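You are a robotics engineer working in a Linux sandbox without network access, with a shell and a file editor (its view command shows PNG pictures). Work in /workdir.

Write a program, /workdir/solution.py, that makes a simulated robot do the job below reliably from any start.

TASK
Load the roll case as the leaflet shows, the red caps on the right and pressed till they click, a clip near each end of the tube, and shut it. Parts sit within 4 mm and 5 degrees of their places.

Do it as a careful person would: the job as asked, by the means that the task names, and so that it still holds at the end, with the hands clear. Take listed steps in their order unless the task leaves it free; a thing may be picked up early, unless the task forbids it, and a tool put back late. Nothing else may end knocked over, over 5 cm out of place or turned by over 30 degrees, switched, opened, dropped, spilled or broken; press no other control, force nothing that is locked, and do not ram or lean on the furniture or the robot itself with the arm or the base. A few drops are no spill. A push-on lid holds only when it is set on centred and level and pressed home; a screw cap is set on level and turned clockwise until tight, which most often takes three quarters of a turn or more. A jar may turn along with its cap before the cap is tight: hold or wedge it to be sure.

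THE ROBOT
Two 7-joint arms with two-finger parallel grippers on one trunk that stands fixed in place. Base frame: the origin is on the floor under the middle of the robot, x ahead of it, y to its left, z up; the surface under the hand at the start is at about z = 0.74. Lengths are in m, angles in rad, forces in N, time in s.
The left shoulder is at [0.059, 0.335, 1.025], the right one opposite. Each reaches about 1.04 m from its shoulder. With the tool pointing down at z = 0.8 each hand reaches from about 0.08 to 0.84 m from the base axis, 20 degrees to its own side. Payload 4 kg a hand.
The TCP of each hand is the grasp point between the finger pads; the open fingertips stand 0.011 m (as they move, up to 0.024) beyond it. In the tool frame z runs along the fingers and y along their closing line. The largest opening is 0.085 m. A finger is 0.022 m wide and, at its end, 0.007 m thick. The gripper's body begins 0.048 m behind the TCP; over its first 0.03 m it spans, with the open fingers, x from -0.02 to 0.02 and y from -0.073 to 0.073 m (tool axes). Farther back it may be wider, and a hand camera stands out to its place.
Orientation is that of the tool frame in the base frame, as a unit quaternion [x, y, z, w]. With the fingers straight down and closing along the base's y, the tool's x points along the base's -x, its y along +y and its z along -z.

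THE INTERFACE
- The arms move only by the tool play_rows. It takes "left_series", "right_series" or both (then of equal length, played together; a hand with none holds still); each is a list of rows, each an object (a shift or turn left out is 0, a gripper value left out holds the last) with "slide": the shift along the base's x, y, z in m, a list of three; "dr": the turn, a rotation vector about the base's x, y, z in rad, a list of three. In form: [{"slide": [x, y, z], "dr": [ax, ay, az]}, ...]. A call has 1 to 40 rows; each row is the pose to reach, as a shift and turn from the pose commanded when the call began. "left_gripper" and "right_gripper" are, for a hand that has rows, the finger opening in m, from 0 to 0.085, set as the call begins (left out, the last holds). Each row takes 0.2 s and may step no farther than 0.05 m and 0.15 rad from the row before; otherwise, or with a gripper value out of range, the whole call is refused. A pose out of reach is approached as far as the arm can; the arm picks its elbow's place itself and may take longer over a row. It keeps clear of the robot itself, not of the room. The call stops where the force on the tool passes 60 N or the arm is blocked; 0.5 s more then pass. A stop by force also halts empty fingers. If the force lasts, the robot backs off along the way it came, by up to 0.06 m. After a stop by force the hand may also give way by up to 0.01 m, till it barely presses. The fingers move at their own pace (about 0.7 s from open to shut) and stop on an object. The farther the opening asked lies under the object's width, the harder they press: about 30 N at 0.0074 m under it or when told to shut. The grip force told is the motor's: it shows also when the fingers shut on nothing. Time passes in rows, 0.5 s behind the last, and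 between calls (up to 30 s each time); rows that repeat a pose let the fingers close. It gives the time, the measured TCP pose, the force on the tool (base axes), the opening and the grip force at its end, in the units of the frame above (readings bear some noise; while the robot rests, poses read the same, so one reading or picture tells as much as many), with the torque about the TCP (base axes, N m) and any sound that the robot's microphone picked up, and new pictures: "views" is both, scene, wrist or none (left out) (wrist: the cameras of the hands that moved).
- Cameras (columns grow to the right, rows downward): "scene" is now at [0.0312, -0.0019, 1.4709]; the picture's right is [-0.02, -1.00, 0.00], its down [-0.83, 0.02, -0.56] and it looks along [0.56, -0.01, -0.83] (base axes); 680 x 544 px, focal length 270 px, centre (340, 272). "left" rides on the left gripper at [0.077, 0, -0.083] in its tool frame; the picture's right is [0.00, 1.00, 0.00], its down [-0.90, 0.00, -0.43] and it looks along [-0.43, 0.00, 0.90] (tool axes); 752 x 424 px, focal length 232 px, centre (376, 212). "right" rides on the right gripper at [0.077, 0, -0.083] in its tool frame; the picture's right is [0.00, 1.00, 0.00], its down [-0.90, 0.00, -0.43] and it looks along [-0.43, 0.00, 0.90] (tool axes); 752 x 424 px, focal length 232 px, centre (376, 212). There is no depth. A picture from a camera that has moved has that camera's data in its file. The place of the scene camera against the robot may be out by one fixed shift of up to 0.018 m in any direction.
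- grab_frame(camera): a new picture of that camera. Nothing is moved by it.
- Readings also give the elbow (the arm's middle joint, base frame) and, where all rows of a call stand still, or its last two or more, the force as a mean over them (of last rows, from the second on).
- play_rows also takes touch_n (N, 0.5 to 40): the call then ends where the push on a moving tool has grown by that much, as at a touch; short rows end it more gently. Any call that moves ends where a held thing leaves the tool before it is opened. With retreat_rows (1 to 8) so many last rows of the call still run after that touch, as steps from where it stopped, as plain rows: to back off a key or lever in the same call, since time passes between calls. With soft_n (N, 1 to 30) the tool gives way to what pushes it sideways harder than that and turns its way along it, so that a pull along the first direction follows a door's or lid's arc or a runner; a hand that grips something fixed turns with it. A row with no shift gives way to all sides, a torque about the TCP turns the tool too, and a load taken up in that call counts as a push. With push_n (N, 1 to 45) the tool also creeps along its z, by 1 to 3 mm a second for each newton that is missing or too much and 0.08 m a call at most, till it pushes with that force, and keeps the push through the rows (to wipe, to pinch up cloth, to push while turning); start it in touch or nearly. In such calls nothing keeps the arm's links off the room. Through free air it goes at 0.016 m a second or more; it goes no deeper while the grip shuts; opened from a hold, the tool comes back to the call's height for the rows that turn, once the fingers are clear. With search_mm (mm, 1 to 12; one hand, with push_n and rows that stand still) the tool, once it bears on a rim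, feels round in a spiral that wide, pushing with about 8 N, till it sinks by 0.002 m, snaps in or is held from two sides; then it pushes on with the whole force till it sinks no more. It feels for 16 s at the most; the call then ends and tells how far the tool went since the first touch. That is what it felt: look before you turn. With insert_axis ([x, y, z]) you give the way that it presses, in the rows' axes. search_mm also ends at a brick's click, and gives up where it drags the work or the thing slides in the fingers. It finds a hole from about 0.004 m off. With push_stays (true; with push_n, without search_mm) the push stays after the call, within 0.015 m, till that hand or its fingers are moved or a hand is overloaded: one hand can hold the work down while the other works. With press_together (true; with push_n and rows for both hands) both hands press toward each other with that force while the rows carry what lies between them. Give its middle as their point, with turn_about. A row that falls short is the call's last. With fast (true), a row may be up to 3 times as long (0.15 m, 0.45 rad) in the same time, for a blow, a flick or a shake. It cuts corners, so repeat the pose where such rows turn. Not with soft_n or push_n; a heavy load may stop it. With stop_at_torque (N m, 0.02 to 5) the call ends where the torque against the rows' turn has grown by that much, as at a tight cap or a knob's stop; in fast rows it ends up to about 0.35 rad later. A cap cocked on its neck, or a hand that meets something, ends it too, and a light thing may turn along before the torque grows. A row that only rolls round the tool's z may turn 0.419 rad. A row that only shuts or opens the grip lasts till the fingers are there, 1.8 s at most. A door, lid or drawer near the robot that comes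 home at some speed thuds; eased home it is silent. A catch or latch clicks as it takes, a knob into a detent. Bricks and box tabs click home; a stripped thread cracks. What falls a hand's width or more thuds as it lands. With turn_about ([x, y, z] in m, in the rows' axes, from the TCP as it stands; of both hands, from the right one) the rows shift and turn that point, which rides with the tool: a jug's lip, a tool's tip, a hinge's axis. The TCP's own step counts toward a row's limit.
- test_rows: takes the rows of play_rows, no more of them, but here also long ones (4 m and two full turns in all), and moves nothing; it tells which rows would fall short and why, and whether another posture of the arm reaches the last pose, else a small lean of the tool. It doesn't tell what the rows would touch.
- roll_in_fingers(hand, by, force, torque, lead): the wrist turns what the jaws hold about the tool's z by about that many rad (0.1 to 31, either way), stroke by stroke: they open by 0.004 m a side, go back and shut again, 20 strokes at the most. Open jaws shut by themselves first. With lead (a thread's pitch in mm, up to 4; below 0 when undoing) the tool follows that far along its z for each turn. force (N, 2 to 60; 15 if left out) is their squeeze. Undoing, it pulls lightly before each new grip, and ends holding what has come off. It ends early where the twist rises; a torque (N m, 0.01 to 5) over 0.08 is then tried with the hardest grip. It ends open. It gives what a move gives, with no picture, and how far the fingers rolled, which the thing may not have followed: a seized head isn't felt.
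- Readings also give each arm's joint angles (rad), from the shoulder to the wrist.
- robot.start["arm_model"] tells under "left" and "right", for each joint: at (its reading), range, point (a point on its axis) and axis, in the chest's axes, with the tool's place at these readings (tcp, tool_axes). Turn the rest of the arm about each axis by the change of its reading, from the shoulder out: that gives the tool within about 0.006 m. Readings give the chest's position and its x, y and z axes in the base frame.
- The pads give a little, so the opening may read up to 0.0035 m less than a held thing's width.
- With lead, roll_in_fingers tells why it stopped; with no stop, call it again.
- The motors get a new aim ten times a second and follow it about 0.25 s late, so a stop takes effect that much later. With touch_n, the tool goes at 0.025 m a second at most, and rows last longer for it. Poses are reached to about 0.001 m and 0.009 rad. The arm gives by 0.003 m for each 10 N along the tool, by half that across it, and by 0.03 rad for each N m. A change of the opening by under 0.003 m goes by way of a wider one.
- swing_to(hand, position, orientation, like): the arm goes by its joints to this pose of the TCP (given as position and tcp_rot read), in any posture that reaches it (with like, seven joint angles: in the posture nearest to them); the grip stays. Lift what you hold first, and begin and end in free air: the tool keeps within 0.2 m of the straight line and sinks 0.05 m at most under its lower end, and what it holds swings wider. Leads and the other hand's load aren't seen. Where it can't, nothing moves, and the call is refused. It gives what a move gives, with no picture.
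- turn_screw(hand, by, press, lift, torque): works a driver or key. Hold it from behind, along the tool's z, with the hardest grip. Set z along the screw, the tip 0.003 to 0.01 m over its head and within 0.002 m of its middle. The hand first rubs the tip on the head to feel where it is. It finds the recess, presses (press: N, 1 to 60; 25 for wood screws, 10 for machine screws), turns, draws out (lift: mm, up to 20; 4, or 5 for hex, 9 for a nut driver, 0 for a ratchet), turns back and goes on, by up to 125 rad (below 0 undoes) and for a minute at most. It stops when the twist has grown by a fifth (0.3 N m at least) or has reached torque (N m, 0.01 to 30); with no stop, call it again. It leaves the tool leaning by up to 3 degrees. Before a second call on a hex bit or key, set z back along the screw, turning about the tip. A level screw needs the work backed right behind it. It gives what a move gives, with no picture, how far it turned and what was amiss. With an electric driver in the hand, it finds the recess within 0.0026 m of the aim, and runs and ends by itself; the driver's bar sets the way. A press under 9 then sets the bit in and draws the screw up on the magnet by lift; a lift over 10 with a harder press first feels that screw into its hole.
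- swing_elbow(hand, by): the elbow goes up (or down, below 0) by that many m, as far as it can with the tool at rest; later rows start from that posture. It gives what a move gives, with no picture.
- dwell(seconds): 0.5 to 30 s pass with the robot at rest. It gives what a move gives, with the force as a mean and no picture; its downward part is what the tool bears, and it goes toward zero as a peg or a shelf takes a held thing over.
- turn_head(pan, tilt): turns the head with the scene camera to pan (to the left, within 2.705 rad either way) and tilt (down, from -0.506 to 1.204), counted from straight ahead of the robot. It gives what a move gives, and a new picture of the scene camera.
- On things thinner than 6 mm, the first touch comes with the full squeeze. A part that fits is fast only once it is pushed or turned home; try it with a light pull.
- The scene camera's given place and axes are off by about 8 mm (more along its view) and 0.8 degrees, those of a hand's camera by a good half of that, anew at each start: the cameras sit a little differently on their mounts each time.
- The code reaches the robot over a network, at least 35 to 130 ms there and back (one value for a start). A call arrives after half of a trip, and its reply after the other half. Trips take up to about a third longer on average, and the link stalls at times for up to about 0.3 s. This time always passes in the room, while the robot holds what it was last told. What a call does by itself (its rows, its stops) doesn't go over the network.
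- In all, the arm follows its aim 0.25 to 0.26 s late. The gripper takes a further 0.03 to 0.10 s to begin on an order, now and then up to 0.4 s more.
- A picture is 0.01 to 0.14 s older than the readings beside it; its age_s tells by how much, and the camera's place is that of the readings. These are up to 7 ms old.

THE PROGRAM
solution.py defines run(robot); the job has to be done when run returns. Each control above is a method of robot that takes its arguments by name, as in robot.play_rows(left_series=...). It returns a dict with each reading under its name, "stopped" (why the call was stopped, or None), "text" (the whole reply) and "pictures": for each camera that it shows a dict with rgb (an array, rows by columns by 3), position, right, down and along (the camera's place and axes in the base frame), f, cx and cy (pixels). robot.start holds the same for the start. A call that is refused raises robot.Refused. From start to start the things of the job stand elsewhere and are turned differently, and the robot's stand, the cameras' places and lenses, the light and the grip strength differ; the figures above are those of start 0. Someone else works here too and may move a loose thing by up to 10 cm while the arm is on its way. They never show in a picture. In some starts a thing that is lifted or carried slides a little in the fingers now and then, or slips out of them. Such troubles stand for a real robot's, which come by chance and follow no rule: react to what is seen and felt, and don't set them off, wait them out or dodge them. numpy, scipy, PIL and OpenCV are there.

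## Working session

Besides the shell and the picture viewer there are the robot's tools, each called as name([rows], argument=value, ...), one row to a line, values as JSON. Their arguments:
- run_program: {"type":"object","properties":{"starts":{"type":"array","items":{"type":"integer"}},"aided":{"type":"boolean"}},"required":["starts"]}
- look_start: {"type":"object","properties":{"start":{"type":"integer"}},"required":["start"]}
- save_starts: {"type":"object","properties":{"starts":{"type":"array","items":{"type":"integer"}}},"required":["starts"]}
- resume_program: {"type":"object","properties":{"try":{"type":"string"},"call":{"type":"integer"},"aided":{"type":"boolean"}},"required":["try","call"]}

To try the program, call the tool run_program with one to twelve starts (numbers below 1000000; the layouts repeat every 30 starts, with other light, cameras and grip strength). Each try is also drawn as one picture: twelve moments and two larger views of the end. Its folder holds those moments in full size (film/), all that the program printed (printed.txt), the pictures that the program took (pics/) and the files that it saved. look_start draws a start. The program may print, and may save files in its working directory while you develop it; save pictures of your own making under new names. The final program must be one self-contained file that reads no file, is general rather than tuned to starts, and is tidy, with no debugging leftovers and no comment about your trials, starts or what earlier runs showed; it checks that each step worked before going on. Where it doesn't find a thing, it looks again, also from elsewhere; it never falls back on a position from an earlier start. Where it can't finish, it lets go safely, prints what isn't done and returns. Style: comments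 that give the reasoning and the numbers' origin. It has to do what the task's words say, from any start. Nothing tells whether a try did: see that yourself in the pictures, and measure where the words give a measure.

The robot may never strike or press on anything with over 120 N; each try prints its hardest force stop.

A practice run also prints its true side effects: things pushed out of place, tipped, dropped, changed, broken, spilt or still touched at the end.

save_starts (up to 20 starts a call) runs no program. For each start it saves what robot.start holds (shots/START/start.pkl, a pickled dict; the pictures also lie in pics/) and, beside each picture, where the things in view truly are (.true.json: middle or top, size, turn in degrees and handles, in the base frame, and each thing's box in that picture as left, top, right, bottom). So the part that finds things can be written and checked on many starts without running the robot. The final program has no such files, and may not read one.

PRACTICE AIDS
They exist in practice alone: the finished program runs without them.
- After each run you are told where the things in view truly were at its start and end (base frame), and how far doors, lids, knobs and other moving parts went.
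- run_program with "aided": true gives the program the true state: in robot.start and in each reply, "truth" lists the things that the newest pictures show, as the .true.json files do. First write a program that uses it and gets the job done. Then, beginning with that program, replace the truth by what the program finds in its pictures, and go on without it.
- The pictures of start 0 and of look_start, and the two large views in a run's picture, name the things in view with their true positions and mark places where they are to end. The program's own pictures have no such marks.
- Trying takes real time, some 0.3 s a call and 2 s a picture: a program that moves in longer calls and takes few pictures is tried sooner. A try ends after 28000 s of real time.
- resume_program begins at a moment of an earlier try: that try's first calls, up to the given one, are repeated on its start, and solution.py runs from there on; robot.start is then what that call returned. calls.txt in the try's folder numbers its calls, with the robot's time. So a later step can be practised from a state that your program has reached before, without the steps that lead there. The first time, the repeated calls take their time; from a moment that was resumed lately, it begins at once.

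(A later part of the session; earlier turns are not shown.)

```bash
cd /workdir; cat src/e_job.py
```

```text
# ---------------------------------------------------------------- the job

class Job:
    def __init__(self, robot):
        reading = dict(robot.start)
        self.left, self.right = Hand(robot, "left", reading), Hand(robot, "right", reading)
        self.sight = Sight(robot, self.left, self.right)
        self.troubles = (Trouble, robot.Refused)
        self.done = False                   # the present step has let go of its part: no repeating it
        self.roll = self.tube = None        # as they sit in the right hand
        self.tried = []                     # grasps of caps and clips; a second try takes another
        self.lid_down = False

    @property
    def case(self):
        return self.sight.case

    def in_case(self, x, y, z, axis, lean, depth):
        """Tool pose across the case's y axis, with the point `depth` beyond the TCP at x, y, z."""
        return placing(Z * depth, self.case.at(x, y, z), across(axis * self.case.R[:, 1], axis * -lean))

    # ------------------------------------------------------------ picking up

    def take(self, hand, part, pose, opening, confirm=True):
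        """Close on a part from the hover in front of it. A slight early touch is put up with."""
        hand.go(pose.back(30), grip=opening)
        hand.settle()
        if confirm:
            self.sight.confirm(hand, part)
        if not hand.go(pose, touch=4):
            short = norm(hand.pose.p - pose.p)
            hand.go(hand.aim.back(2))
            if short > 9:
                raise Trouble(f"the fingers met something above the {part.kind.name}")
        hand.grip(0)
        if abs(hand.gap - part.kind.width) > 3.5:
            hand.grip(opening)
            raise Trouble(f"the fingers missed the {part.kind.name}")
        return part.gripped(hand.pose)

    def pick_rod(self, hand, kind):
        """Pick a roll or the tube at its middle, a spindle next to its head. Gives it in tool axes."""
        finder, part = self.sight.rod(kind)
        if finder is not hand:
            finder.park()
        depth = 11 if kind.width > 20 else 15
        shift = 37 - kind.length / 2 if kind is SPINDLE else 0     # between the head and the tray's rest
        grasps = [placing(Z * depth, part.p + part.axis * shift, across(axis, lean))
                  for lean in (0, 12, -12, 24, -24, 32, -32, 40, -40)
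                  for axis in ([part.axis] if kind is SPINDLE else [part.toward(-X).axis, part.toward(X).axis])]
        hover, pose = hand.choose([pose.back(130), pose] for pose in grasps if hand.stretch(pose) < 215)
        hand.travel(hand.rise(), hover, grip=85)
        held = self.take(hand, part.toward(pose.R[:, 0]), pose, kind.width + (22 if kind.width > 20 else 13))
        hand.lift(hand.aim.back(30), hand.aim.back(30).moved(Z * 90))
        return held

    def pick_fitting(self, hand, kind):
        """Pick a cap or a clip where the fingers have most room. Gives it in tool axes.
        A cap is taken by a leaning hand, which then clears the table with the cap level; and near
        the pads' lower corners, which then stay above the tray's rim, 4 mm under the cap's middle.
        What lies flat is taken from one end, to be held much like what stands."""
        part, picture = self.sight.fitting(hand, kind)
        others = [other for sort in (CAP, CLIP) for other in spot_fittings(picture, sort, part.p, 70)
                  if other.score > 0.09 and norm(other.p - part.p) > 15]
        opening, best_lean = kind.width + 11, 0
        if abs(part.axis[2]) < 0.5:
            best_lean = 50
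            grasps = [placing(vec(-4, 0, FINGER - 5), part.p, across(part.axis * way) @ spin(Y * lean))
                      for way in (1, -1) for lean in (50, 35, 20)]
        else:
            grasps = [placing(vec(6, 0, FINGER + 0.5) if kind is CAP else Z * (FINGER - 3), part.p,
                              spin(Z * yaw * hand.sign) @ spin(Y * -lean) @ DOWN)
                      for yaw in range(-20, 290, 10) for lean in ((22,) if kind is CAP else (0, 15))]

        def cost(pose):
            lean_and_yaw = hand.split(pose.R)
            likeness = [pose.R[:, 1] @ other.R[:, 1] for other in self.tried if norm(pose.at(0, 0, FINGER) - other.at(0, 0, FINGER)) < 20]
            return (max(clutter(picture, part, pose), 0.05) * 500 + max(0, 6 - finger_room(others, pose, opening)) * 20
                    + sum(140 + 70 * like for like in likeness if abs(like) > 0.9) + max(0, hand.stretch(pose) - 170) / 2
                    + abs(lean_and_yaw[3] * hand.sign - 90) / 25 + abs(norm(lean_and_yaw[:3]) - best_lean))

        grasps = sorted((pose for pose in grasps if self.sight.clear_of_case(pose, opening)), key=cost)
        hover, pose = hand.choose([pose.back(90), pose] for pose in grasps)
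        hand.travel(hover)
        self.tried.append(pose)
        held = self.take(hand, part, pose, opening)
        hand.lift(hand.aim.moved(Z * 90))
        return held.toward(Z + X)

    # ------------------------------------------------------------ rolls and spindles

    def show(self, held):
        """The left hand holds a rod before the lid, for the right camera to see how it sits.
        The rod's end is kept near the robot's middle, where the right arm has room to look."""
        end = np.clip(-85 - self.case.p[1], -90, 40)
        pose = carrying(held, self.case.at(15, end + held.kind.length / 2, 170), -self.case.R[:, 1], 0)
        if held.kind is SPINDLE:            # its tip is swung clear of the lid before it is carried over
            turned = self.left.drawn_in(Pose(self.left.aim.p, pose.R))
            self.left.travel(turned, pose.moved(-70 * self.case.R[:, 0]))
        self.left.travel(pose)
        held, _ = self.sight.held_rod(self.left, self.right, held)
        self.right.park()
        return held

    def lay_roll(self, kind, x):
        hand = self.left
        held = self.show(self.pick_rod(hand, kind))
        # No finger fits between the back roll and the back wall: that roll is set on the
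        # front slope of its cradle by a leaning hand, and rolls home.
        x, z, lean = (x - 10, CRADLE_Z + 6, 35) if x > 50 else (x, CRADLE_Z, 15)

        def above(height):
            return carrying(held, self.case.at(x, 0, z + height), -self.case.R[:, 1], lean)

        hand.travel(above(70))
        hand.settle()
        hand.go(above(-1), touch=3)
        if norm(hand.pose.p - above(0).p) > 7:
            raise Trouble(f"the {kind.name} did not go down into its cradle")
        self.sight.check_case()
        hand.grip(kind.width + 8)
        self.done, self.sight.empty = True, False
        hand.go(hand.aim.back(70))
        hand.park()

    def roll_at(self, x, y, z):
        """The pose in which the right hand has the roll of lane x at this place."""
        return carrying(self.roll, self.case.at(x, y, z), self.case.R[:, 1], -self.roll_lean(x))

    @staticmethod
    def roll_lean(x):
        """At the back, the far finger has to pass over the back wall."""
        return 52 if x > 50 else 25

    def lift_roll(self, kind, x):
        """The right hand lifts a roll till the bottom of its core is level with the slots' bottoms."""
        hand, (roll, _) = self.right, self.sight.laid(kind, x, CRADLE_Z)
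        pose = self.in_case(x - 1, -35, CRADLE_Z, 1, self.roll_lean(x), 16)
        hand.travel(pose.back(80), grip=46)
        self.roll = Part(kind, vec(self.take(hand, roll, pose, 46, confirm=False).p[0], 0, 16), X)
        hand.go(self.roll_at(x, 0, 55), step=10)
        hand.settle()

    def thread_spindle(self, kind, x):
        """A spindle that does not go in has mostly sagged in the fingers, and is looked at again."""
        held = self.pick_rod(self.left, SPINDLE)
        for _ in range(4):
            held = self.show(held)
            if self.feed_spindle(held, kind, x):
                return
            self.withdraw(self.right)
        raise Trouble("the spindle did not slide through the roll")

    def feed_spindle(self, held, kind, x):
        """Feed a spindle through the left slot into the roll, as far as the fingers can take it."""
        left = self.left

        def feed(depth, lean):
            # The core leaves 8 mm of play. It is used to keep the head high and near at first,
            # clear of the roll tray and the leaflet's stand.
            slope = min(5, math.degrees(5.5 / max(depth, 1)))
            axis = self.case.R @ spin(Z * slope * (x > 50) * 0.8) @ spin(X * slope) @ -Y
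            return carrying(held, self.case.at(x, WALL, 57) + axis * (depth - SPINDLE.length / 2), axis, lean)

        depths = (12, 30, 60, 90, 140, 220, held.end()[0] - 20)
        way = left.choose([feed(-10, lean).moved(Z * 60 - X * 20), feed(-10, lean)] + [feed(d, lean) for d in depths]
                          for lean in ((25, 35, 15) if x > 50 else (15, 25, 0)))
        left.travel(way[0])
        self.sight.check_case()
        self.lift_roll(kind, x)
        left.go(way[1])
        left.settle(about=held.end(), within=1.5)
        if not left.go(*way[2:], touch=8):
            left.go(*(pose for pose in way[:1:-1] if (pose.p - left.aim.p) @ self.case.R[:, 1] > 0), way[1], way[0])
            return False
        left.grip(28)
        self.done = True
        left.go(left.aim.back(45))
        return True

    def behind_head(self, x, gap, z):
        """The nearly shut left fingers, their edge this gap behind the head of a spindle at home."""
        return self.in_case(x, WALL + HEAD + 11 + gap, z, -1, max(0, x / 4), 18)

    def push_spindle(self, kind, x):
        """Push the spindle's tip out through the right slot, and let the roll down."""
        left, right = self.left, self.right
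        if not right.trail:
            self.lift_roll(kind, x)
            left.travel(self.behind_head(x, 57, 190), grip=8)
        left.go(self.behind_head(x, 57, 95), self.behind_head(x, 57, 59), grip=8)
        for shift in round_about(2.5, self.case.R[:, 0], Z):
            right.go(self.roll_at(x, 0, 55).moved(shift))
            if left.go(self.behind_head(x, 16, 56), self.behind_head(x, 3, 50), touch=8):
                break
            left.go(self.behind_head(x, 40, 58))
        else:
            raise Trouble("the spindle did not pass the right wall")
        # Pressing the cap on will push the spindle, and the roll with it, some 2 mm to the left.
        right.go(self.roll_at(x, -1.5, CRADLE_Z + 1.5), step=6)
        left.go(self.behind_head(x, -2, 47), touch=3)
        left.go(left.aim.moved(self.case.R[:, 1] * 10), left.rise())
        right.grip(46)
        self.done = True
        right.go(right.aim.back(80))
        right.park()
        left.park()

    def trim(self, what, measure, mend):
        """Shift parts along the case, the worst first, till all are well within the 4 mm allowed.
        A look is good to 1 mm. Work on one part may jog the others, so all are measured each time."""
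        for limit in (1.6, 1.6, 1.6, 2, 2, 2.5, 3):
            place, off = max(measure(), key=lambda entry: abs(entry[1]))
            if abs(off) < limit:
                return self.right.park()
            mend(place, off)
        raise Trouble(f"the {what} do not stay in their places")

    def centre_rolls(self):
        """No finger fits round the back roll now, so the fingertips ride on a roll's shoulders and drag it."""
        hand = self.right

        def measure():
            return [(x, self.case.local(self.sight.laid(kind, x, CRADLE_Z + 1)[0].p)[1]) for kind, x in LANES]

        def drag(x, off):
            pose = self.in_case(x, -35, CRADLE_Z + 1, 1, 22, FINGER + 12)
            hand.travel(pose.back(40), grip=28)
            hand.go(pose.back(8))
            hand.go(pose.back(-6), touch=3)
            hand.go(hand.aim.back(-1))      # some 3 N more, for the pads to hold
            hand.go(hand.aim.moved(self.case.R[:, 1] * -off), step=1.5)
            hand.grip(36)
            hand.go(hand.aim.back(40))

        self.trim("rolls", measure, drag)

    # ------------------------------------------------------------ caps

    def press_cap(self, x):
        """The left fingers back the spindle's head, or the press would slide the whole case."""
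        left, right = self.left, self.right
        held = self.pick_fitting(right, CAP)
        axis = self.case.R[:, 1]

        def cap_at(short, lean):
            return carrying(held, self.case.at(x, -WALL - 11 - short, SLOT_Z), axis, lean)

        way = right.choose([cap_at(70, lean).moved(Z * 110), cap_at(28, lean).moved(Z * 60), cap_at(24, lean), cap_at(-4, lean)]
                           for lean in (0, -15, -30, 15))
        right.travel(*way[:2])
        self.sight.check_case()
        right.go(way[2])
        left.travel(self.behind_head(x, 14, 190), grip=8)
        left.go(self.behind_head(x, 14, 47))
        left.go(self.behind_head(x, -2, 47), touch=2.5)
        right.settle(about=held.p)
        right.heard = ""
        for shift in round_about(3, Z, self.case.R[:, 0]):
            right.go(way[2].moved(shift))
            right.go(way[3].moved(shift), touch=14)
            for _ in range(3):
                if "snap" not in right.heard and norm(right.force) < 20:
                    right.go(right.aim.moved(axis * 2.5), hold=1)
            # Without the snap, only a cap that stands a light pull is on.
            if "snap" in right.heard or self.stands_pull(right, way[2].moved(shift)):
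                break
        else:
            raise Trouble("the cap did not click")
        left.go(left.aim.moved(axis * 15))
        right.grip(36)
        self.done = True
        right.go(right.aim.back(50))
        left.park()
        right.park()

    def stands_pull(self, hand, goal):
        """Ease off the push, then pull with less than the 8 N at which the case slides."""
        hand.go(hand.pose.moved(unit(goal.p - hand.pose.p) * 3))
        return not hand.go(goal, touch=5)

    # ------------------------------------------------------------ the tube and its clips

    def hold_out(self, side, aside=0):
        """The right hand holds one end of the tube out to the left: near the robot's middle and
        some 0.5 m ahead, where both arms have room. Gives the tube, its axis toward that end."""
        x, y = np.clip(480 - self.case.p[0], -110, 20), np.clip(-140 - self.case.p[1], -190, -110)
        z = 190 - 0.3 * x                   # seen from the front, it then has the plain lid behind it
        self.right.travel(carrying(self.tube, self.case.at(x, y - aside, z), self.case.R[:, 1] * side, 0))
        return self.tube.out_of(self.right.pose).toward(Y)

    def has_clip(self, side):
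        """Look at one end of the tube, and at how the tube sits in the fingers."""
        self.hold_out(side)
        self.tube, picture = self.sight.held_rod(self.right, self.left, self.tube)
        self.left.park()
        return bears_clip(picture, self.tube.out_of(self.right.pose).toward(Y))

    def fit_clip(self, side):
        left = self.left
        self.hold_out(side, 190)            # out there it turns clear of the lid
        if self.has_clip(side):
            return
        self.hold_out(side, 190)
        clip = self.pick_fitting(left, CLIP)
        left.park()
        tube = self.hold_out(side)

        def clip_at(y, lean):
            return carrying(clip, tube.p + tube.axis * y, -tube.axis, lean)

        way = left.choose([clip_at(240, lean).moved(Z * 40), clip_at(175, lean), clip_at(158, lean), clip_at(CLIP_Y, lean)]
                          for lean in (0, 30, -30, 50, -50))
        left.travel(*way[:2])
        left.settle(about=clip.p, within=0.6)
        for shift in round_about(1.8, Z, self.case.R[:, 0]):     # it slides on with under 2 N, or not at all
            if left.go(way[1].moved(shift), way[2].moved(shift), touch=4, step=5) and left.go(way[3].moved(shift), touch=7):
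                break
            left.go(left.aim.moved(tube.axis * ((way[1].p - left.aim.p) @ tube.axis)), step=15)
        else:
            raise Trouble("the clip did not go on")
        left.settle(about=clip.p)
        left.grip(34)
        left.go(left.aim.moved(tube.axis * 90))
        left.park()
        if not self.has_clip(side):
            raise Trouble("the clip is not on the tube")

    def fit_tube(self):
        self.tube = self.pick_rod(self.right, TUBE)
        for side in (-1, 1):
            self.attempt(self.fit_clip, side, hands=[self.left])
        for y in (0, 2, -2, 0, 4, -4):      # it has 2 mm of play at each end
            if self.lay_tube(y):
                return
            self.has_clip(1)                # an end that met the rim has turned it in the fingers
        raise Trouble("the tube did not go down into its pockets")

    def lay_tube(self, y):
        """The pockets are hardly wider than the tube, which often comes to rest on their lead-ins,
        up to 12 mm high, and rolls in when it is let go. With an end on the rim it is as high,
        and stays so: the fingertips feel for that, and take it up again."""
        hand = self.right

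        def above(height):
            return carrying(self.tube, self.case.at(POCKET_X, y, POCKET_Z + height), self.case.R[:, 1], 0)

        hand.travel(above(60))
        self.sight.check_case()
        hand.go(above(28))
        hand.settle()
        if hand.go(above(-12), touch=3) or not -5 < hand.pose.p[2] - above(0).p[2] < 14:
            hand.go(above(60))
            return False
        hand.grip(24)
        top = self.in_case(POCKET_X, 0, POCKET_Z + TUBE.width / 2, 1, 0, FINGER)
        hand.go(top.back(25))
        hand.grip(5)
        hand.go(top.back(-8), touch=3, step=3)
        high = hand.pose.p[2] - top.p[2]
        hand.go(top.back(25))
        self.done = abs(high) < 5
        if self.done:
            hand.go(top.back(80))
        else:
            pose = self.in_case(POCKET_X, 0, POCKET_Z + high, 1, 0, 15)
            self.tube = self.take(hand, Part(TUBE, pose.at(0, 0, 15), pose.R[:, 0]), pose, 27, confirm=False)
            hand.lift(pose.back(30), pose.back(70))
        return self.done

    def place_clips(self):
        """The clips can still be slid along the tube where it lies."""
        hand = self.right

        def measure():
            tube, picture = self.sight.laid(TUBE, POCKET_X, POCKET_Z)
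            places = [place + self.case.local(tube.p)[1] for place in clip_places(picture, tube)]
            if not places or min(places) > -30 or max(places) < 30:
                raise Trouble("a clip is not seen on the tube")
            return [(CLIP_Y, max(places) - CLIP_Y), (-CLIP_Y, min(places) + CLIP_Y)]

        def slide(y, off):
            pose = self.in_case(POCKET_X, y + off, POCKET_Z, 1, 0, 18)
            hand.travel(pose.back(70), grip=32)
            self.take(hand, Part(CLIP, pose.at(0, 0, 18), pose.R[:, 0]), pose, 32, confirm=False)
            hand.go(hand.aim.moved(self.case.R[:, 1] * -off), step=3)
            hand.grip(32)
            hand.go(hand.aim.back(70))

        self.trim("clips", measure, slide)

    # ------------------------------------------------------------ the lid

    def swing_lid(self):
        """The lid's edge rides loosely between the fingers: the far one pushes it on till it
        sinks by its own weight, the near one lets it down."""
        def edge(hand, y, angle, offset, reach=15):
            lean = 32 + 16 * (1 - angle / LID_OPEN)
            point = HINGE + Y * y + spin(Y * angle) @ (-X * LID)
            pose = self.in_case(*point, -hand.sign, lean, 22 - reach)
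            return pose.moved(self.case.R @ spin(Y * -lean) @ X * offset)

        def way(hand, y):
            arc = ((112, -12), (104, -21), (96, -21), (88, -21), (75, -19), (60, -14), (45, 0), (30, 16), (15, 16), (6, 16), (1, 16))
            return ([edge(hand, y, 112, -12, -45)] + [edge(hand, y, *spot) for spot in arc]
                    + [edge(hand, y, 0, 16, -25)])

        hand, y = min(((hand, y) for hand in (self.left, self.right) for y in range(-120, 121, 30)),
                      key=lambda c: max(c[0].stretch(pose) for pose in way(*c)) + abs(c[1]) / 5)
        poses = way(hand, y)
        hand.grip(45)
        hand.travel(poses[0])
        self.sight.check_case()
        hand.go(poses[1], touch=4)
        self.sight.lid_touched = True
        hand.go(*poses[2:-3], step=12)
        hand.go(*poses[-3:], step=5)
        hand.park()

    def shut_lid(self):
        def clicked():
            return "click" in self.left.heard + self.right.heard

        self.left.heard = self.right.heard = ""
        if not self.lid_down:
            self.swing_lid()
        if not clicked():
            hand, pose = self.right, self.in_case(-95, 0, RIM + 4, 1, 10, FINGER)      # over the catch
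            hand.travel(pose.moved(Z * 130), grip=8)
            self.lid_down = not hand.go(pose.moved(Z * -4), touch=20)
            hand.park()
        if not clicked():
            raise Trouble("the lid did not click shut")

    # ------------------------------------------------------------ the whole

    def withdraw(self, hand):
        """Put back what a hand holds, the way it came, and take the hand aside."""
        way, hand.trail = hand.trail[::-1], []
        try:
            if way and hand.gap > 5:
                hand.go(*way[:-2], step=48)
                hand.go(*way[-2:], touch=4)
        except self.troubles:               # the way back is barred: set it down where it is
            hand.go(hand.aim.moved(Z * (TABLE + FINGER - hand.aim.p[2])), touch=4)
        hand.grip(min(85, hand.gap + 9))
        if hand.aim.p[2] < TABLE + 150:
            hand.go(hand.aim.back(50))
        hand.park()

    def attempt(self, step, *arguments, hands=()):
        """Try a step up to four times. Each try finds its parts anew."""
        for tries_left in (3, 2, 1, 0):
            self.done = False
            try:
                if self.left.parked and self.right.parked:
                    self.sight.follow_case()
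                return step(*arguments)
            except self.troubles as trouble:
                print(trouble)
                for hand in hands or sorted((self.right, self.left), key=lambda hand: bool(hand.trail)):
                    self.withdraw(hand)     # an empty hand first: it may be in the other's way back
                if self.done:
                    return None
                if not tries_left:
                    raise

    def run(self):
        plan = [("find the case", self.sight.survey)]
        for kind, x in LANES:
            plan += [(f"lay the {kind.name} in", self.lay_roll, kind, x), ("thread its spindle", self.thread_spindle, kind, x),
                     ("push it home", self.push_spindle, kind, x)]
        plan += [(f"cap the spindle of the {kind.name}", self.press_cap, x) for kind, x in LANES]
        plan += [("put the clips on the tube and lay it in", self.fit_tube), ("set the clips' places", self.place_clips),
                 ("centre the rolls", self.centre_rolls), ("shut the lid", self.shut_lid)]
        try:
            self.left.park()
            self.right.park()
            while plan:
                self.attempt(*plan[0][1:])
                del plan[0]
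        except self.troubles:
            print("Not done: " + "; ".join(entry[0] for entry in plan))


def run(robot):
    Job(robot).run()
```

```bash
cd /workdir; sed -n 790,925p runs/036_start81/log.txt | cut -c1-230
```

```text
STEP fit_clip -1 # 781
r #782  952.4 [ 461. -316.  909.] F[-0.3, 0.4, -1.1] g13.6 q[-0.7, 0.8, -1.3, 1.8, 0.8, 1.2, 1.5] s47 HOLD ide tube [ 1.7 -0.1 14.8] t90
r #783  954.2 [ 470. -318.  919.] F[0.7, -0.5, -0.7] g13.6 q[-0.7, 0.6, -1.1, 1.8, 0.6, 1.1, 0.9] s36 HOLD ide tube [ 1.6 -0.1 14.2] t90
r #784  955.9 [ 480. -321.  930.] F[-0.1, -1.1, -0.7] g13.6 q[-0.6, 0.5, -0.9, 1.7, 0.5, 1.1, 0.2] s26 HOLD ide tube [ 1.3 -0.1 14.8] t90
r #785 swing_elbow 957.5 [ 479. -321.  930.] F[0.6, -1.0, -0.8] g13.6 q[-0.7, 0.7, -1.3, 1.7, 0.7, 1.2, -0.0] s46 HOLD ide tube [ 1.7 -0.7 14.5] t90
r #786  959.2 [ 491. -322.  939.] F[0.5, 0.3, -0.3] g13.6 q[-0.6, 0.6, -1.1, 1.7, 0.6, 1.2, -0.7] s35 HOLD ide tube [ 1.2 -0.3 14.6] t90
r #787  961.0 [ 501. -324.  950.] F[0.1, 0.1, -0.4] g13.6 q[-0.5, 0.5, -0.8, 1.6, 0.4, 1.1, -1.4] s26 HOLD ide tube [ 1.5 -0.2 14.6] t90
r #788 swing_elbow 962.6 [ 500. -324.  949.] F[1.0, -0.6, -0.6] g13.6 q[-0.7, 0.7, -1.2, 1.6, 0.7, 1.3, -1.6] s46 HOLD ide tube [ 1.3  0.1 15.2] t90
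r #789  963.9 [ 506. -326.  957.] F[-0.1, -0.6, -0.1] g13.6 q[-0.7, 0.7, -1.1, 1.6, 0.6, 1.2, -2.1] s39 HOLD ide tube [ 1.6  0.  14.9] t90
r #790  965.3 [ 493. -171.  956.] F[0.0, 0.0, -0.4] g13.6 q[-0.3, 0.7, -1.1, 1.6, 0.6, 1.3, -2.4] s38 HOLD ide tube [ 1.8  0.2 15.1] t90
r #791  966.2 [ 489. -134.  956.] F[0.0, 0.3, 0.0] g13.6 q[-0.2, 0.7, -1.0, 1.5, 0.6, 1.3, -2.4] s37 HOLD ide tube [ 1.3 -0.2 15.1] t90
l #793  967.8 [ 387.  428. 1072.] F[-0.2, -0.2, -0.9] g6.5 q[-1.7, 0.5, -2.0, 1.9, 0.6, 1.3, 1.6] s45
l #794  968.8 [ 383.  361. 1070.] F[-0.6, -0.6, 0.2] g6.5 q[-1.7, 0.5, -2.2, 2.0, 0.6, 1.2, 1.5] s39
l #795  969.5 [ 381.  328. 1072.] F[0.0, 0.4, 0.2] g6.5 q[-1.7, 0.5, -2.2, 2.0, 0.6, 1.1, 1.5] s35
l #796  970.4 [ 376.  291. 1073.] F[0.1, -0.3, 0.2] g6.5 q[-1.7, 0.4, -2.3, 2.1, 0.7, 1.1, 1.4] s28
l #797 swing_elbow 971.9 [ 376.  292. 1073.] F[0.6, -0.1, -0.8] g6.5 q[-1.4, 0.6, -2.3, 2.1, 0.8, 1.3, 1.2] s47
l #798  972.7 [ 374.  259. 1074.] F[-0.1, 0.1, 0.6] g6.5 q[-1.3, 0.5, -2.3, 2.1, 0.8, 1.2, 1.2] s39
l #799  973.4 [ 372.  225. 1072.] F[-0.1, 0.3, -0.5] g6.5 q[-1.3, 0.4, -2.3, 2.1, 0.9, 1.2, 1.1] s30
l #800 swing_elbow 974.8 [ 372.  225. 1073.] F[-0.1, 0.4, 1.3] g6.5 q[-1.0, 0.6, -2.2, 2.1, 1.0, 1.4, 1.0] s46
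l #801  975.8 [ 364.  155. 1074.] F[-0.1, 0.3, 0.6] g6.5 q[-0.8, 0.4, -2.1, 2.1, 1.0, 1.3, 1.0] s26
l #802 swing_elbow 977.3 [ 364.  154. 1074.] F[-0.1, -0.7, -0.3] g6.5 q[-0.5, 0.6, -2.1, 2.1, 1.1, 1.6, 0.8] s48
l #803  978.6 [ 356.   51. 1072.] F[0.5, -0.2, -1.0] g6.5 q[0.2, 0.4, -1.5, 2.0, 1.2, 1.6, 0.9] s34
l #804  980.0 [ 397.  -13. 1032.] F[0.3, 0.0, -0.8] g6.5 q[0.5, 0.6, -1.3, 1.9, 1.4, 1.6, 0.9] s40
  pic 82 left heldrod
SEE held guide tube [ 2.1 -0.  15. ] [17.   0.  14.3] tilt -0.5 err [15.5  0.1 -0.8]
l #806  982.0 [ 399.  118. 1040.] F[0.1, -0.3, 0.9] g6.5 q[-0.3, 0.5, -1.7, 2.1, 1.2, 1.4, 1.2] s38
l #807  983.0 [ 397.  205. 1045.] F[0.4, 0.3, -1.6] g6.5 q[-0.7, 0.7, -2.1, 2.1, 1.1, 1.5, 1.4] s55
l #808  983.8 [ 398.  250. 1048.] F[0.4, -0.2, -0.4] g6.5 q[-0.8, 0.8, -2.2, 2.1, 1.1, 1.5, 1.5] s67
l #809  984.5 [ 399.  294. 1052.] F[0.1, 0.2, -0.1] g6.5 q[-0.9, 0.9, -2.2, 2.1, 1.1, 1.6, 1.7] s78
l #810 swing_elbow 986.2 [ 399.  294. 1052.] F[-0.5, -0.2, -0.7] g6.5 q[-1.3, 0.6, -2.1, 2.1, 0.9, 1.2, 2.0] s48
l #811  987.7 [ 400.  339. 1056.] F[-0.5, -0.7, -0.5] g6.5 q[-1.3, 0.7, -2.1, 2.0, 0.9, 1.3, 2.1] s59
l #812  988.7 [ 397.  424. 1060.] F[0.2, -0.4, -0.5] g6.5 q[-1.4, 0.8, -2.1, 1.9, 0.9, 1.5, 2.3] s73
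l #813 swing_elbow 990.2 [ 397.  423. 1060.] F[0.0, 0.6, 0.5] g6.5 q[-1.6, 0.6, -1.9, 1.9, 0.6, 1.3, 2.7] s47
l #814  991.5 [ 402.  598. 1070.] F[0.2, 0.7, 0.0] g6.5 q[-1.4, 0.8, -1.6, 1.4, 0.8, 1.7, 3.0] s64
SEE bears False true []
r #815  992.7 [ 497. -266.  955.] F[-0.5, 0.5, -0.9] g13.6 q[-0.5, 0.6, -1.1, 1.6, 0.6, 1.2, -2.2] s37 HOLD ide tube [ 1.9 -0.  14.7] t91
r #816  993.5 [ 502. -308.  953.] F[-0.8, 1.3, -0.4] g13.6 q[-0.6, 0.7, -1.1, 1.6, 0.6, 1.2, -2.1] s38 HOLD ide tube [ 2.1  0.1 15. ] t91
  pic 83 scene fitting
l #818  996.0 [ 402.  598. 1070.] F[-0.5, 0.7, 0.2] g85.0 q[-1.4, 0.8, -1.6, 1.4, 0.8, 1.7, 3.0] s64
l #820  997.8 [ 367.  483. 1038.] F[-1.0, -0.3, -0.3] g85.0 q[-1.5, 0.5, -1.5, 1.8, 0.5, 1.4, 2.1] s38
l #821  999.9 [ 330.  366. 1005.] F[0.2, 0.7, 0.3] g85.0 q[-1.7, 0.1, -1.6, 2.0, 0.1, 1.1, 1.5] s5
l #822 swing_elbow 1002.2 [ 330.  366. 1005.] F[0.1, -0.2, -0.7] g85.0 q[-1.4, 0.6, -1.9, 2.0, 0.6, 1.4, 0.8] s48
l #823  1003.7 [308. 288. 982.] F[-0.6, 0.0, -0.1] g85.0 q[-1.3, 0.3, -1.8, 2.1, 0.3, 1.1, 0.3] s22
l #824 swing_elbow 1005.4 [308. 287. 982.] F[0.1, 0.0, 0.5] g85.0 q[-1.1, 0.6, -1.9, 2.1, 0.6, 1.3, -0.1] s46
l #825  1007.6 [283. 209. 961.] F[-0.1, -0.9, 0.5] g85.0 q[-0.9, 0.3, -1.6, 2.2, 0.3, 1.0, -0.6] s21
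l #826 swing_elbow 1009.3 [283. 209. 961.] F[-0.1, -0.2, -0.2] g85.0 q[-0.8, 0.6, -1.8, 2.2, 0.6, 1.2, -1.0] s45
l #827  1011.8 [253. 109. 887.] F[0.5, 0.2, 0.4] g85.0 q[-0.0, 0.4, -1.1, 2.2, 0.6, 0.8, -1.8] s27
l #828 swing_elbow 1013.3 [253. 108. 887.] F[-0.7, 0.9, -0.2] g85.0 q[-0.1, 0.7, -1.5, 2.2, 0.8, 1.0, -2.2] s47
l #829  1014.1 [252. 108. 842.] F[0.8, -0.2, -0.2] g85.0 q[-0.0, 0.8, -1.3, 2.3, 1.0, 0.9, -2.3] s46
  pic 84 left fittingnear
l #831  1015.1 [252. 110. 935.] F[-0.2, -0.2, -0.8] g85.0 q[-0.2, 0.6, -1.6, 2.1, 0.7, 1.2, -2.1] s47
l #833  1017.0 [267. 162. 932.] F[-0.3, 0.5, 0.3] g85.0 q[-0.4, 0.9, -1.9, 2.2, 0.9, 1.4, -1.4] s67
l #834  1018.8 [282. 216. 932.] F[0.3, 0.0, 0.1] g85.0 q[-0.4, 1.1, -2.1, 2.2, 0.9, 1.7, -0.7] s92
l #835 swing_elbow 1020.9 [282. 216. 932.] F[0.4, 1.2, -0.2] g85.0 q[-0.7, 0.6, -1.7, 2.2, 0.7, 1.1, -0.1] s47
l #836  1022.7 [296. 268. 933.] F[-0.3, 0.4, 0.7] g85.0 q[-0.8, 0.9, -1.9, 2.2, 0.8, 1.4, 0.6] s71
l #837 swing_elbow 1024.2 [296. 268. 933.] F[-0.2, 0.5, -0.7] g85.0 q[-0.9, 0.7, -1.8, 2.2, 0.7, 1.2, 0.9] s50
l #838  1025.2 [294. 267. 852.] F[1.0, -1.0, -0.6] g85.0 q[-0.7, 0.7, -1.5, 2.4, 1.0, 0.9, 0.7] s47
  pic 85 left fittingnear
SEE fitting guide clip [266.7 223.  754.1] [-0. -0. -1.] err [ 0.7  1.  -0.9] 1.08
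l #841  1027.4 [289. 232. 858.] F[0.1, 0.3, 0.3] g85.0 q[-0.4, 0.6, -1.2, 2.3, 0.7, 0.9, 0.1] s35
l #842  1028.9 [286. 200. 863.] F[-0.2, 0.7, -0.5] g85.0 q[-0.1, 0.6, -1.0, 2.1, 0.6, 1.0, -0.4] s29
l #843 swing_elbow 1030.3 [286. 200. 862.] F[1.0, -0.4, 1.0] g85.0 q[-0.2, 0.8, -1.3, 2.1, 0.8, 1.2, -0.6] s48
l #844  1031.3 [277. 212. 803.] F[0.3, 0.0, -0.4] g32.9 q[-0.2, 0.9, -1.2, 2.2, 0.9, 1.1, -0.7] s47
l #845  1032.2 [275. 214. 802.] F[-0.3, 0.1, 0.4] g32.9 q[-0.2, 0.9, -1.2, 2.2, 0.9, 1.1, -0.8] s47
  pic 86 left confirm
l #847  1034.1 [269. 221. 774.] F[0.2, 0.3, -0.2] g32.9 q[-0.1, 0.9, -1.1, 2.3, 1.0, 1.0, -0.8] s46
l #848  1035.2 [269. 221. 774.] F[0.3, -0.4, 1.1] g21.2 q[-0.1, 0.9, -1.1, 2.3, 1.0, 1.0, -0.8] s46
l #849  1036.2 [271. 221. 861.] F[0.5, 0.0, -0.4] g21.2 q[-0.3, 0.8, -1.3, 2.2, 0.8, 1.2, -0.6] s46 HOLD ide clip [ 1.4  0.6 18.6] t0
l #850  1037.5 [295. 295. 958.] F[-0.3, -0.3, -0.5] g21.2 q[-0.8, 0.7, -1.7, 2.1, 0.6, 1.4, -0.3] s49 HOLD ide clip [ 1.5  0.2 19. ] t3
l #851  1038.5 [320. 373. 985.] F[0.0, -0.1, -0.9] g21.2 q[-1.1, 0.8, -1.8, 2.0, 0.7, 1.6, -0.1] s59 HOLD ide clip [ 1.5 -0.  18.9] t6
l #852  1039.6 [ 349.  448. 1015.] F[0.9, 0.8, -0.3] g21.2 q[-1.3, 0.8, -1.9, 1.9, 0.8, 1.7, 0.2] s69 HOLD ide clip [ 2.3  0.2 18.5] t9
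l #853  1040.8 [ 387.  558. 1056.] F[0.3, -0.2, -0.9] g21.2 q[-1.4, 0.9, -1.9, 1.5, 0.9, 1.9, 0.5] s79 HOLD ide clip [ 1.6  0.6 18.7] t14
l #854 swing_elbow 1042.3 [ 387.  558. 1056.] F[-0.6, -0.7, -0.2] g21.2 q[-1.4, 0.6, -1.5, 1.5, 0.6, 1.6, 0.8] s48 HOLD ide clip [ 1.5  0.3 18.6] t14
l #855  1043.2 [ 400.  599. 1070.] F[0.4, 0.4, 0.1] g21.2 q[-1.4, 0.7, -1.5, 1.4, 0.7, 1.6, 0.9] s52 HOLD ide clip [ 1.1 -0.4 18.5] t15
r #856  1044.6 [ 495. -162.  954.] F[-0.2, 0.0, 0.0] g13.6 q[-0.3, 0.7, -1.1, 1.6, 0.6, 1.3, -2.4] s38 HOLD ide tube [ 1.6  0.1 14.5] t91
r #857  1046.1 [ 493. -123.  956.] F[0.3, 0.4, -0.2] g13.6 q[-0.1, 0.7, -1.0, 1.5, 0.6, 1.3, -2.4] s37 HOLD ide tube [ 1.5  0.3 15.2] t91
l #859  1048.0 [ 435.  394. 1039.] F[-1.4, -0.2, 0.3] g21.2 q[-1.3, 0.9, -1.6, 1.6, 0.4, 1.4, 0.9] s66 HOLD ide clip [ 1.5 -0.1 19. ] t46
l #860  1049.8 [ 465.  189. 1004.] F[0.7, 0.1, -1.2] g21.2 q[-1.1, 1.3, -1.6, 1.9, 0.3, 0.8, 1.0] s82 HOLD ide clip [ 1.8  0.4 19.1] t79
l #861  1051.1 [482.  57. 948.] F[-0.9, 9.3, 2.1] g21.2 q[-0.8, 1.5, -1.5, 2.0, 0.5, 0.4, 1.1] s84 HOLD ide clip [ 1.8 -0.1 18.3] t89
l #862  1052.1 [482.  56. 946.] F[-0.4, 9.7, 1.5] g21.2 q[-0.8, 1.5, -1.5, 2.0, 0.5, 0.4, 1.1] s85 HOLD ide clip [ 1.6 -0.  18.3] t89
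l #863  1053.0 [481.  55. 946.] F[0.7, 10.9, 0.5] g21.2 q[-0.8, 1.5, -1.5, 2.0, 0.5, 0.4, 1.1] s84 HOLD ide clip [ 1.4  0.4 18.7] t89
l #864  1054.0 [481.  55. 946.] F[-0.1, 10.4, 0.9] g21.2 q[-0.8, 1.5, -1.5, 2.0, 0.5, 0.4, 1.1] s84 HOLD ide clip [ 1.4  0.2 18.7] t89
l #865  1055.0 [481.  55. 946.] F[-0.5, 12.5, 0.2] g21.2 q[-0.8, 1.5, -1.5, 2.0, 0.5, 0.4, 1.1] s84 HOLD ide clip [ 1.4  0.4 19.2] t89
l #866  1056.3 [481.  52. 947.] F[-0.7, 0.6, 0.1] g20.6 q[-0.8, 1.5, -1.5, 2.0, 0.5, 0.4, 1.1] s84 HOLD ide clip [ 0.7 -0.3 18.3] t85 stopped in row 4 (left hand): the force on the tool changed by as much as was asked; the command
l #867  1057.1 [480.  54. 948.] F[-0.9, -0.5, -0.3] g20.6 q[-0.8, 1.5, -1.5, 2.0, 0.5, 0.4, 1.1] s85 HOLD ide clip [ 1.1 -0.1 18.4] t85
l #868  1058.5 [480.  50. 948.] F[-1.4, 0.9, -0.4] g20.6 q[-0.8, 1.5, -1.5, 2.0, 0.5, 0.3, 1.1] s85 HOLD ide clip [ 1.1  0.3 18.1] t85 stopped in row 4 (left hand): the force on the tool changed by as much as was asked; the comman
l #869  1059.3 [479.  54. 947.] F[0.6, -0.1, 0.1] g20.6 q[-0.8, 1.5, -1.5, 2.0, 0.5, 0.3, 1.1] s84 HOLD ide clip [ 1.5  0.1 17.8] t85
l #870  1060.8 [481.  48. 944.] F[0.2, 0.7, 0.6] g20.6 q[-0.8, 1.5, -1.5, 2.0, 0.5, 0.3, 1.1] s84 HOLD ide clip [ 1.5 -0.  18.1] t85 stopped in row 5 (left hand): the force on the tool changed by as much as was asked; the commande
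l #871  1061.6 [480.  54. 945.] F[-0.4, 0.6, 0.4] g20.6 q[-0.8, 1.5, -1.5, 2.0, 0.5, 0.4, 1.1] s84 HOLD ide clip [ 1.4  0.1 18.1] t85
l #872  1063.2 [484.  45. 947.] F[-0.4, 0.5, -0.3] g20.6 q[-0.8, 1.5, -1.5, 2.0, 0.5, 0.3, 1.1] s84 HOLD ide clip [ 1.3  0.3 18. ] t85 stopped in row 5 (left hand): the force on the tool changed by as much as was asked; the comman
l #873  1064.0 [484.  54. 946.] F[0.5, 0.1, 0.0] g20.6 q[-0.8, 1.5, -1.5, 2.0, 0.5, 0.4, 1.1] s85 HOLD ide clip [ 1.6 -0.1 18.6] t85
l #874  1065.7 [480.  43. 944.] F[-0.4, 0.3, 0.2] g20.6 q[-0.8, 1.5, -1.5, 2.0, 0.5, 0.3, 1.1] s83 HOLD ide clip [ 1.4 -0.7 18.2] t85 stopped in row 5 (left hand): the force on the tool changed by as much as was asked; the command
l #875  1066.5 [478.  55. 946.] F[0.1, 0.1, -0.2] g20.6 q[-0.8, 1.5, -1.5, 2.0, 0.5, 0.3, 1.1] s84 HOLD ide clip [ 1.2 -0.1 18.1] t85
l #876  1068.0 [482.  40. 945.] F[-0.6, 3.5, 0.0] g20.6 q[-0.8, 1.5, -1.5, 2.0, 0.5, 0.3, 1.1] s84 HOLD ide clip [ 1.7  0.3 18.4] t84
l #877  1069.3 [483.  36. 944.] F[-0.3, 0.0, 0.4] g20.6 q[-0.8, 1.5, -1.5, 2.0, 0.5, 0.3, 1.1] s83 HOLD ide clip [ 1.8 -0.8 18.8] t85 stopped in row 1 (left hand): the force on the tool changed by as much as was asked; the command
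l #878  1070.2 [481.  56. 946.] F[-0.5, -0.6, 0.4] g20.6 q[-0.8, 1.5, -1.5, 2.0, 0.5, 0.3, 1.1] s85 HOLD ide clip [ 1.8 -0.5 17.9] t85
l #879  1071.8 [481.  38. 949.] F[-0.4, 0.3, 0.1] g20.6 q[-0.8, 1.5, -1.5, 2.0, 0.5, 0.3, 1.1] s83 HOLD ide clip [ 1.8 -0.5 17.7] t85
l #880  1074.1 [484.  -8. 947.] F[0.4, 1.0, 0.4] g20.6 q[-0.7, 1.5, -1.4, 2.0, 0.5, 0.2, 1.1] s81 HOLD ide clip [ 1.5  0.2 17.8] t85
l #881  1075.1 [484.  -8. 947.] F[-0.5, -0.4, -0.4] g33.4 q[-0.7, 1.5, -1.4, 2.0, 0.5, 0.2, 1.1] s81 HOLD ide clip [-6.6  6.8 18.4] t97
l #882  1076.2 [476.  83. 946.] F[0.7, -0.2, -1.0] g33.4 q[-0.9, 1.5, -1.5, 2.0, 0.5, 0.4, 1.2] s86 heard: thud
l #883  1078.0 [ 443.  296. 1001.] F[-0.4, -0.1, 0.1] g33.4 q[-1.2, 1.1, -1.6, 1.8, 0.4, 1.1, 1.1] s73
l #884  1079.8 [ 405.  555. 1060.] F[-0.4, 0.2, 0.0] g33.4 q[-1.4, 0.8, -1.6, 1.4, 0.7, 1.7, 1.4] s62
l #885  1080.5 [ 398.  602. 1072.] F[-0.1, -0.2, 0.0] g33.4 q[-1.4, 0.8, -1.6, 1.4, 0.8, 1.7, 1.5] s63
r #886  1082.0 [ 490. -120.  959.] F[0.4, 0.3, -0.6] g13.6 q[-0.1, 0.7, -1.0, 1.5, 0.6, 1.3, -2.4] s36 HOLD ide tube [ 2.1 -0.2 14.8] t87
l #888  1083.7 [ 384.  428. 1073.] F[-0.3, -0.8, 0.1] g33.4 q[-1.6, 0.7, -2.0, 1.9, 0.7, 1.4, 1.4] s59
l #889  1085.4 [ 382.  359. 1074.] F[0.8, -1.2, -1.1] g33.4 q[-1.5, 0.6, -2.2, 2.0, 0.7, 1.3, 1.3] s52
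l #890  1086.1 [ 379.  326. 1074.] F[0.1, -0.1, 0.1] g33.4 q[-1.5, 0.6, -2.2, 2.0, 0.8, 1.3, 1.3] s46
l #891  1087.0 [ 376.  294. 1073.] F[0.5, 0.1, 0.1] g33.4 q[-1.5, 0.5, -2.3, 2.1, 0.8, 1.2, 1.3] s40
l #892  1087.8 [ 373.  259. 1074.] F[0.0, 0.1, 0.6] g33.4 q[-1.5, 0.4, -2.3, 2.1, 0.8, 1.2, 1.3] s31
l #893 swing_elbow 1089.2 [ 374.  260. 1074.] F[0.3, 0.1, 0.4] g33.4 q[-1.2, 0.6, -2.3, 2.1, 0.9, 1.4, 1.1] s48
l #894  1089.9 [ 370.  223. 1071.] F[1.1, -0.1, -0.1] g33.4 q[-1.1, 0.5, -2.2, 2.1, 0.9, 1.3, 1.0] s37
l #895  1090.9 [ 363.  153. 1068.] F[-1.3, -0.2, 0.6] g33.4 q[-0.9, 0.3, -2.1, 2.1, 0.9, 1.2, 1.1] s18
l #896 swing_elbow 1092.7 [ 363.  154. 1069.] F[-0.3, 0.1, -0.6] g33.4 q[-0.4, 0.6, -2.0, 2.1, 1.1, 1.6, 0.8] s47
l #897  1093.9 [ 356.   49. 1070.] F[0.1, -0.2, -0.5] g33.4 q[0.2, 0.5, -1.5, 2.0, 1.2, 1.6, 0.9] s36
l #898  1095.2 [ 399.  -16. 1033.] F[-0.3, 0.5, -0.5] g33.4 q[0.5, 0.7, -1.3, 1.9, 1.4, 1.6, 0.9] s41
  pic 87 left heldrod
SEE held guide tube [17.   0.  14.3] [ 1.4  0.  15.2] tilt -3.2 err [-0.5  0.5  1.2]
l #900  1097.8 [ 395.  116. 1040.] F[-0.9, -0.8, -0.3] g33.4 q[-0.2, 0.5, -1.7, 2.1, 1.2, 1.4, 1.1] s41
l #901  1098.8 [ 397.  205. 1048.] F[-0.1, -0.7, -1.0] g33.4 q[-0.7, 0.7, -2.1, 2.1, 1.2, 1.5, 1.4] s59
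l #902  1099.7 [ 397.  248. 1052.] F[-0.1, 0.0, 0.8] g33.4 q[-0.8, 0.8, -2.2, 2.1, 1.1, 1.6, 1.5] s70
l #903  1100.5 [ 397.  294. 1052.] F[-0.6, -0.3, 0.2] g33.4 q[-0.9, 0.9, -2.3, 2.1, 1.1, 1.7, 1.6] s80
l #904 swing_elbow 1102.3 [ 398.  294. 1053.] F[0.5, 0.1, -0.5] g33.4 q[-1.3, 0.6, -2.1, 2.1, 0.9, 1.2, 2.0] s48
l #905  1103.0 [ 401.  339. 1053.] F[0.5, 0.0, 0.3] g33.4 q[-1.3, 0.7, -2.1, 2.0, 0.9, 1.3, 2.1] s58
l #906  1104.0 [ 401.  427. 1060.] F[-0.1, 0.1, -0.9] g33.4 q[-1.4, 0.8, -2.1, 1.9, 0.9, 1.5, 2.3] s73
l #907 swing_elbow 1105.5 [ 401.  427. 1060.] F[0.1, 1.1, 0.8] g33.4 q[-1.6, 0.6, -1.9, 1.9, 0.6, 1.3, 2.7] s46
l #908  1106.8 [ 399.  557. 1064.] F[-0.3, 0.2, -0.6] g33.4 q[-1.5, 0.7, -1.7, 1.5, 0.8, 1.6, 2.9] s61
l #909  1107.6 [ 398.  601. 1068.] F[-0.9, -0.9, 0.1] g33.4 q[-1.4, 0.8, -1.6, 1.4, 0.8, 1.7, 3.0] s62
SEE bears False true []
!! the clip is not on the tube
STEP withdraw left # 909
l #910  1108.5 [ 398.  602. 1068.] F[0.1, 0.1, 0.3] g42.9 q[-1.4, 0.8, -1.6, 1.4, 0.8, 1.7, 3.0] s62
STEP fit_clip -1 # 910
r #911  1110.5 [ 498. -244.  956.] F[0.4, 0.0, -0.4] g13.6 q[-0.5, 0.6, -1.1, 1.6, 0.6, 1.2, -2.2] s37 HOLD ide tube [ 2.3 -0.2 14.4] t89
r #912  1111.4 [ 507. -326.  956.] F[0.1, 0.0, -1.3] g13.6 q[-0.7, 0.7, -1.1, 1.6, 0.6, 1.2, -2.0] s39 HOLD ide tube [ 1.9  0.3 14.3] t90
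r #913  1113.5 [ 493. -176.  956.] F[-0.1, 0.1, 0.3] g13.6 q[-0.3, 0.7, -1.0, 1.6, 0.5, 1.2, -2.3] s36 HOLD ide tube [ 2.1  0.5 14.4] t90
r #914  1114.3 [ 491. -136.  957.] F[0.1, 0.5, 0.5] g13.6 q[-0.2, 0.7, -1.0, 1.5, 0.6, 1.2, -2.4] s37 HOLD ide tube [ 1.8  0.3 14.6] t89
```

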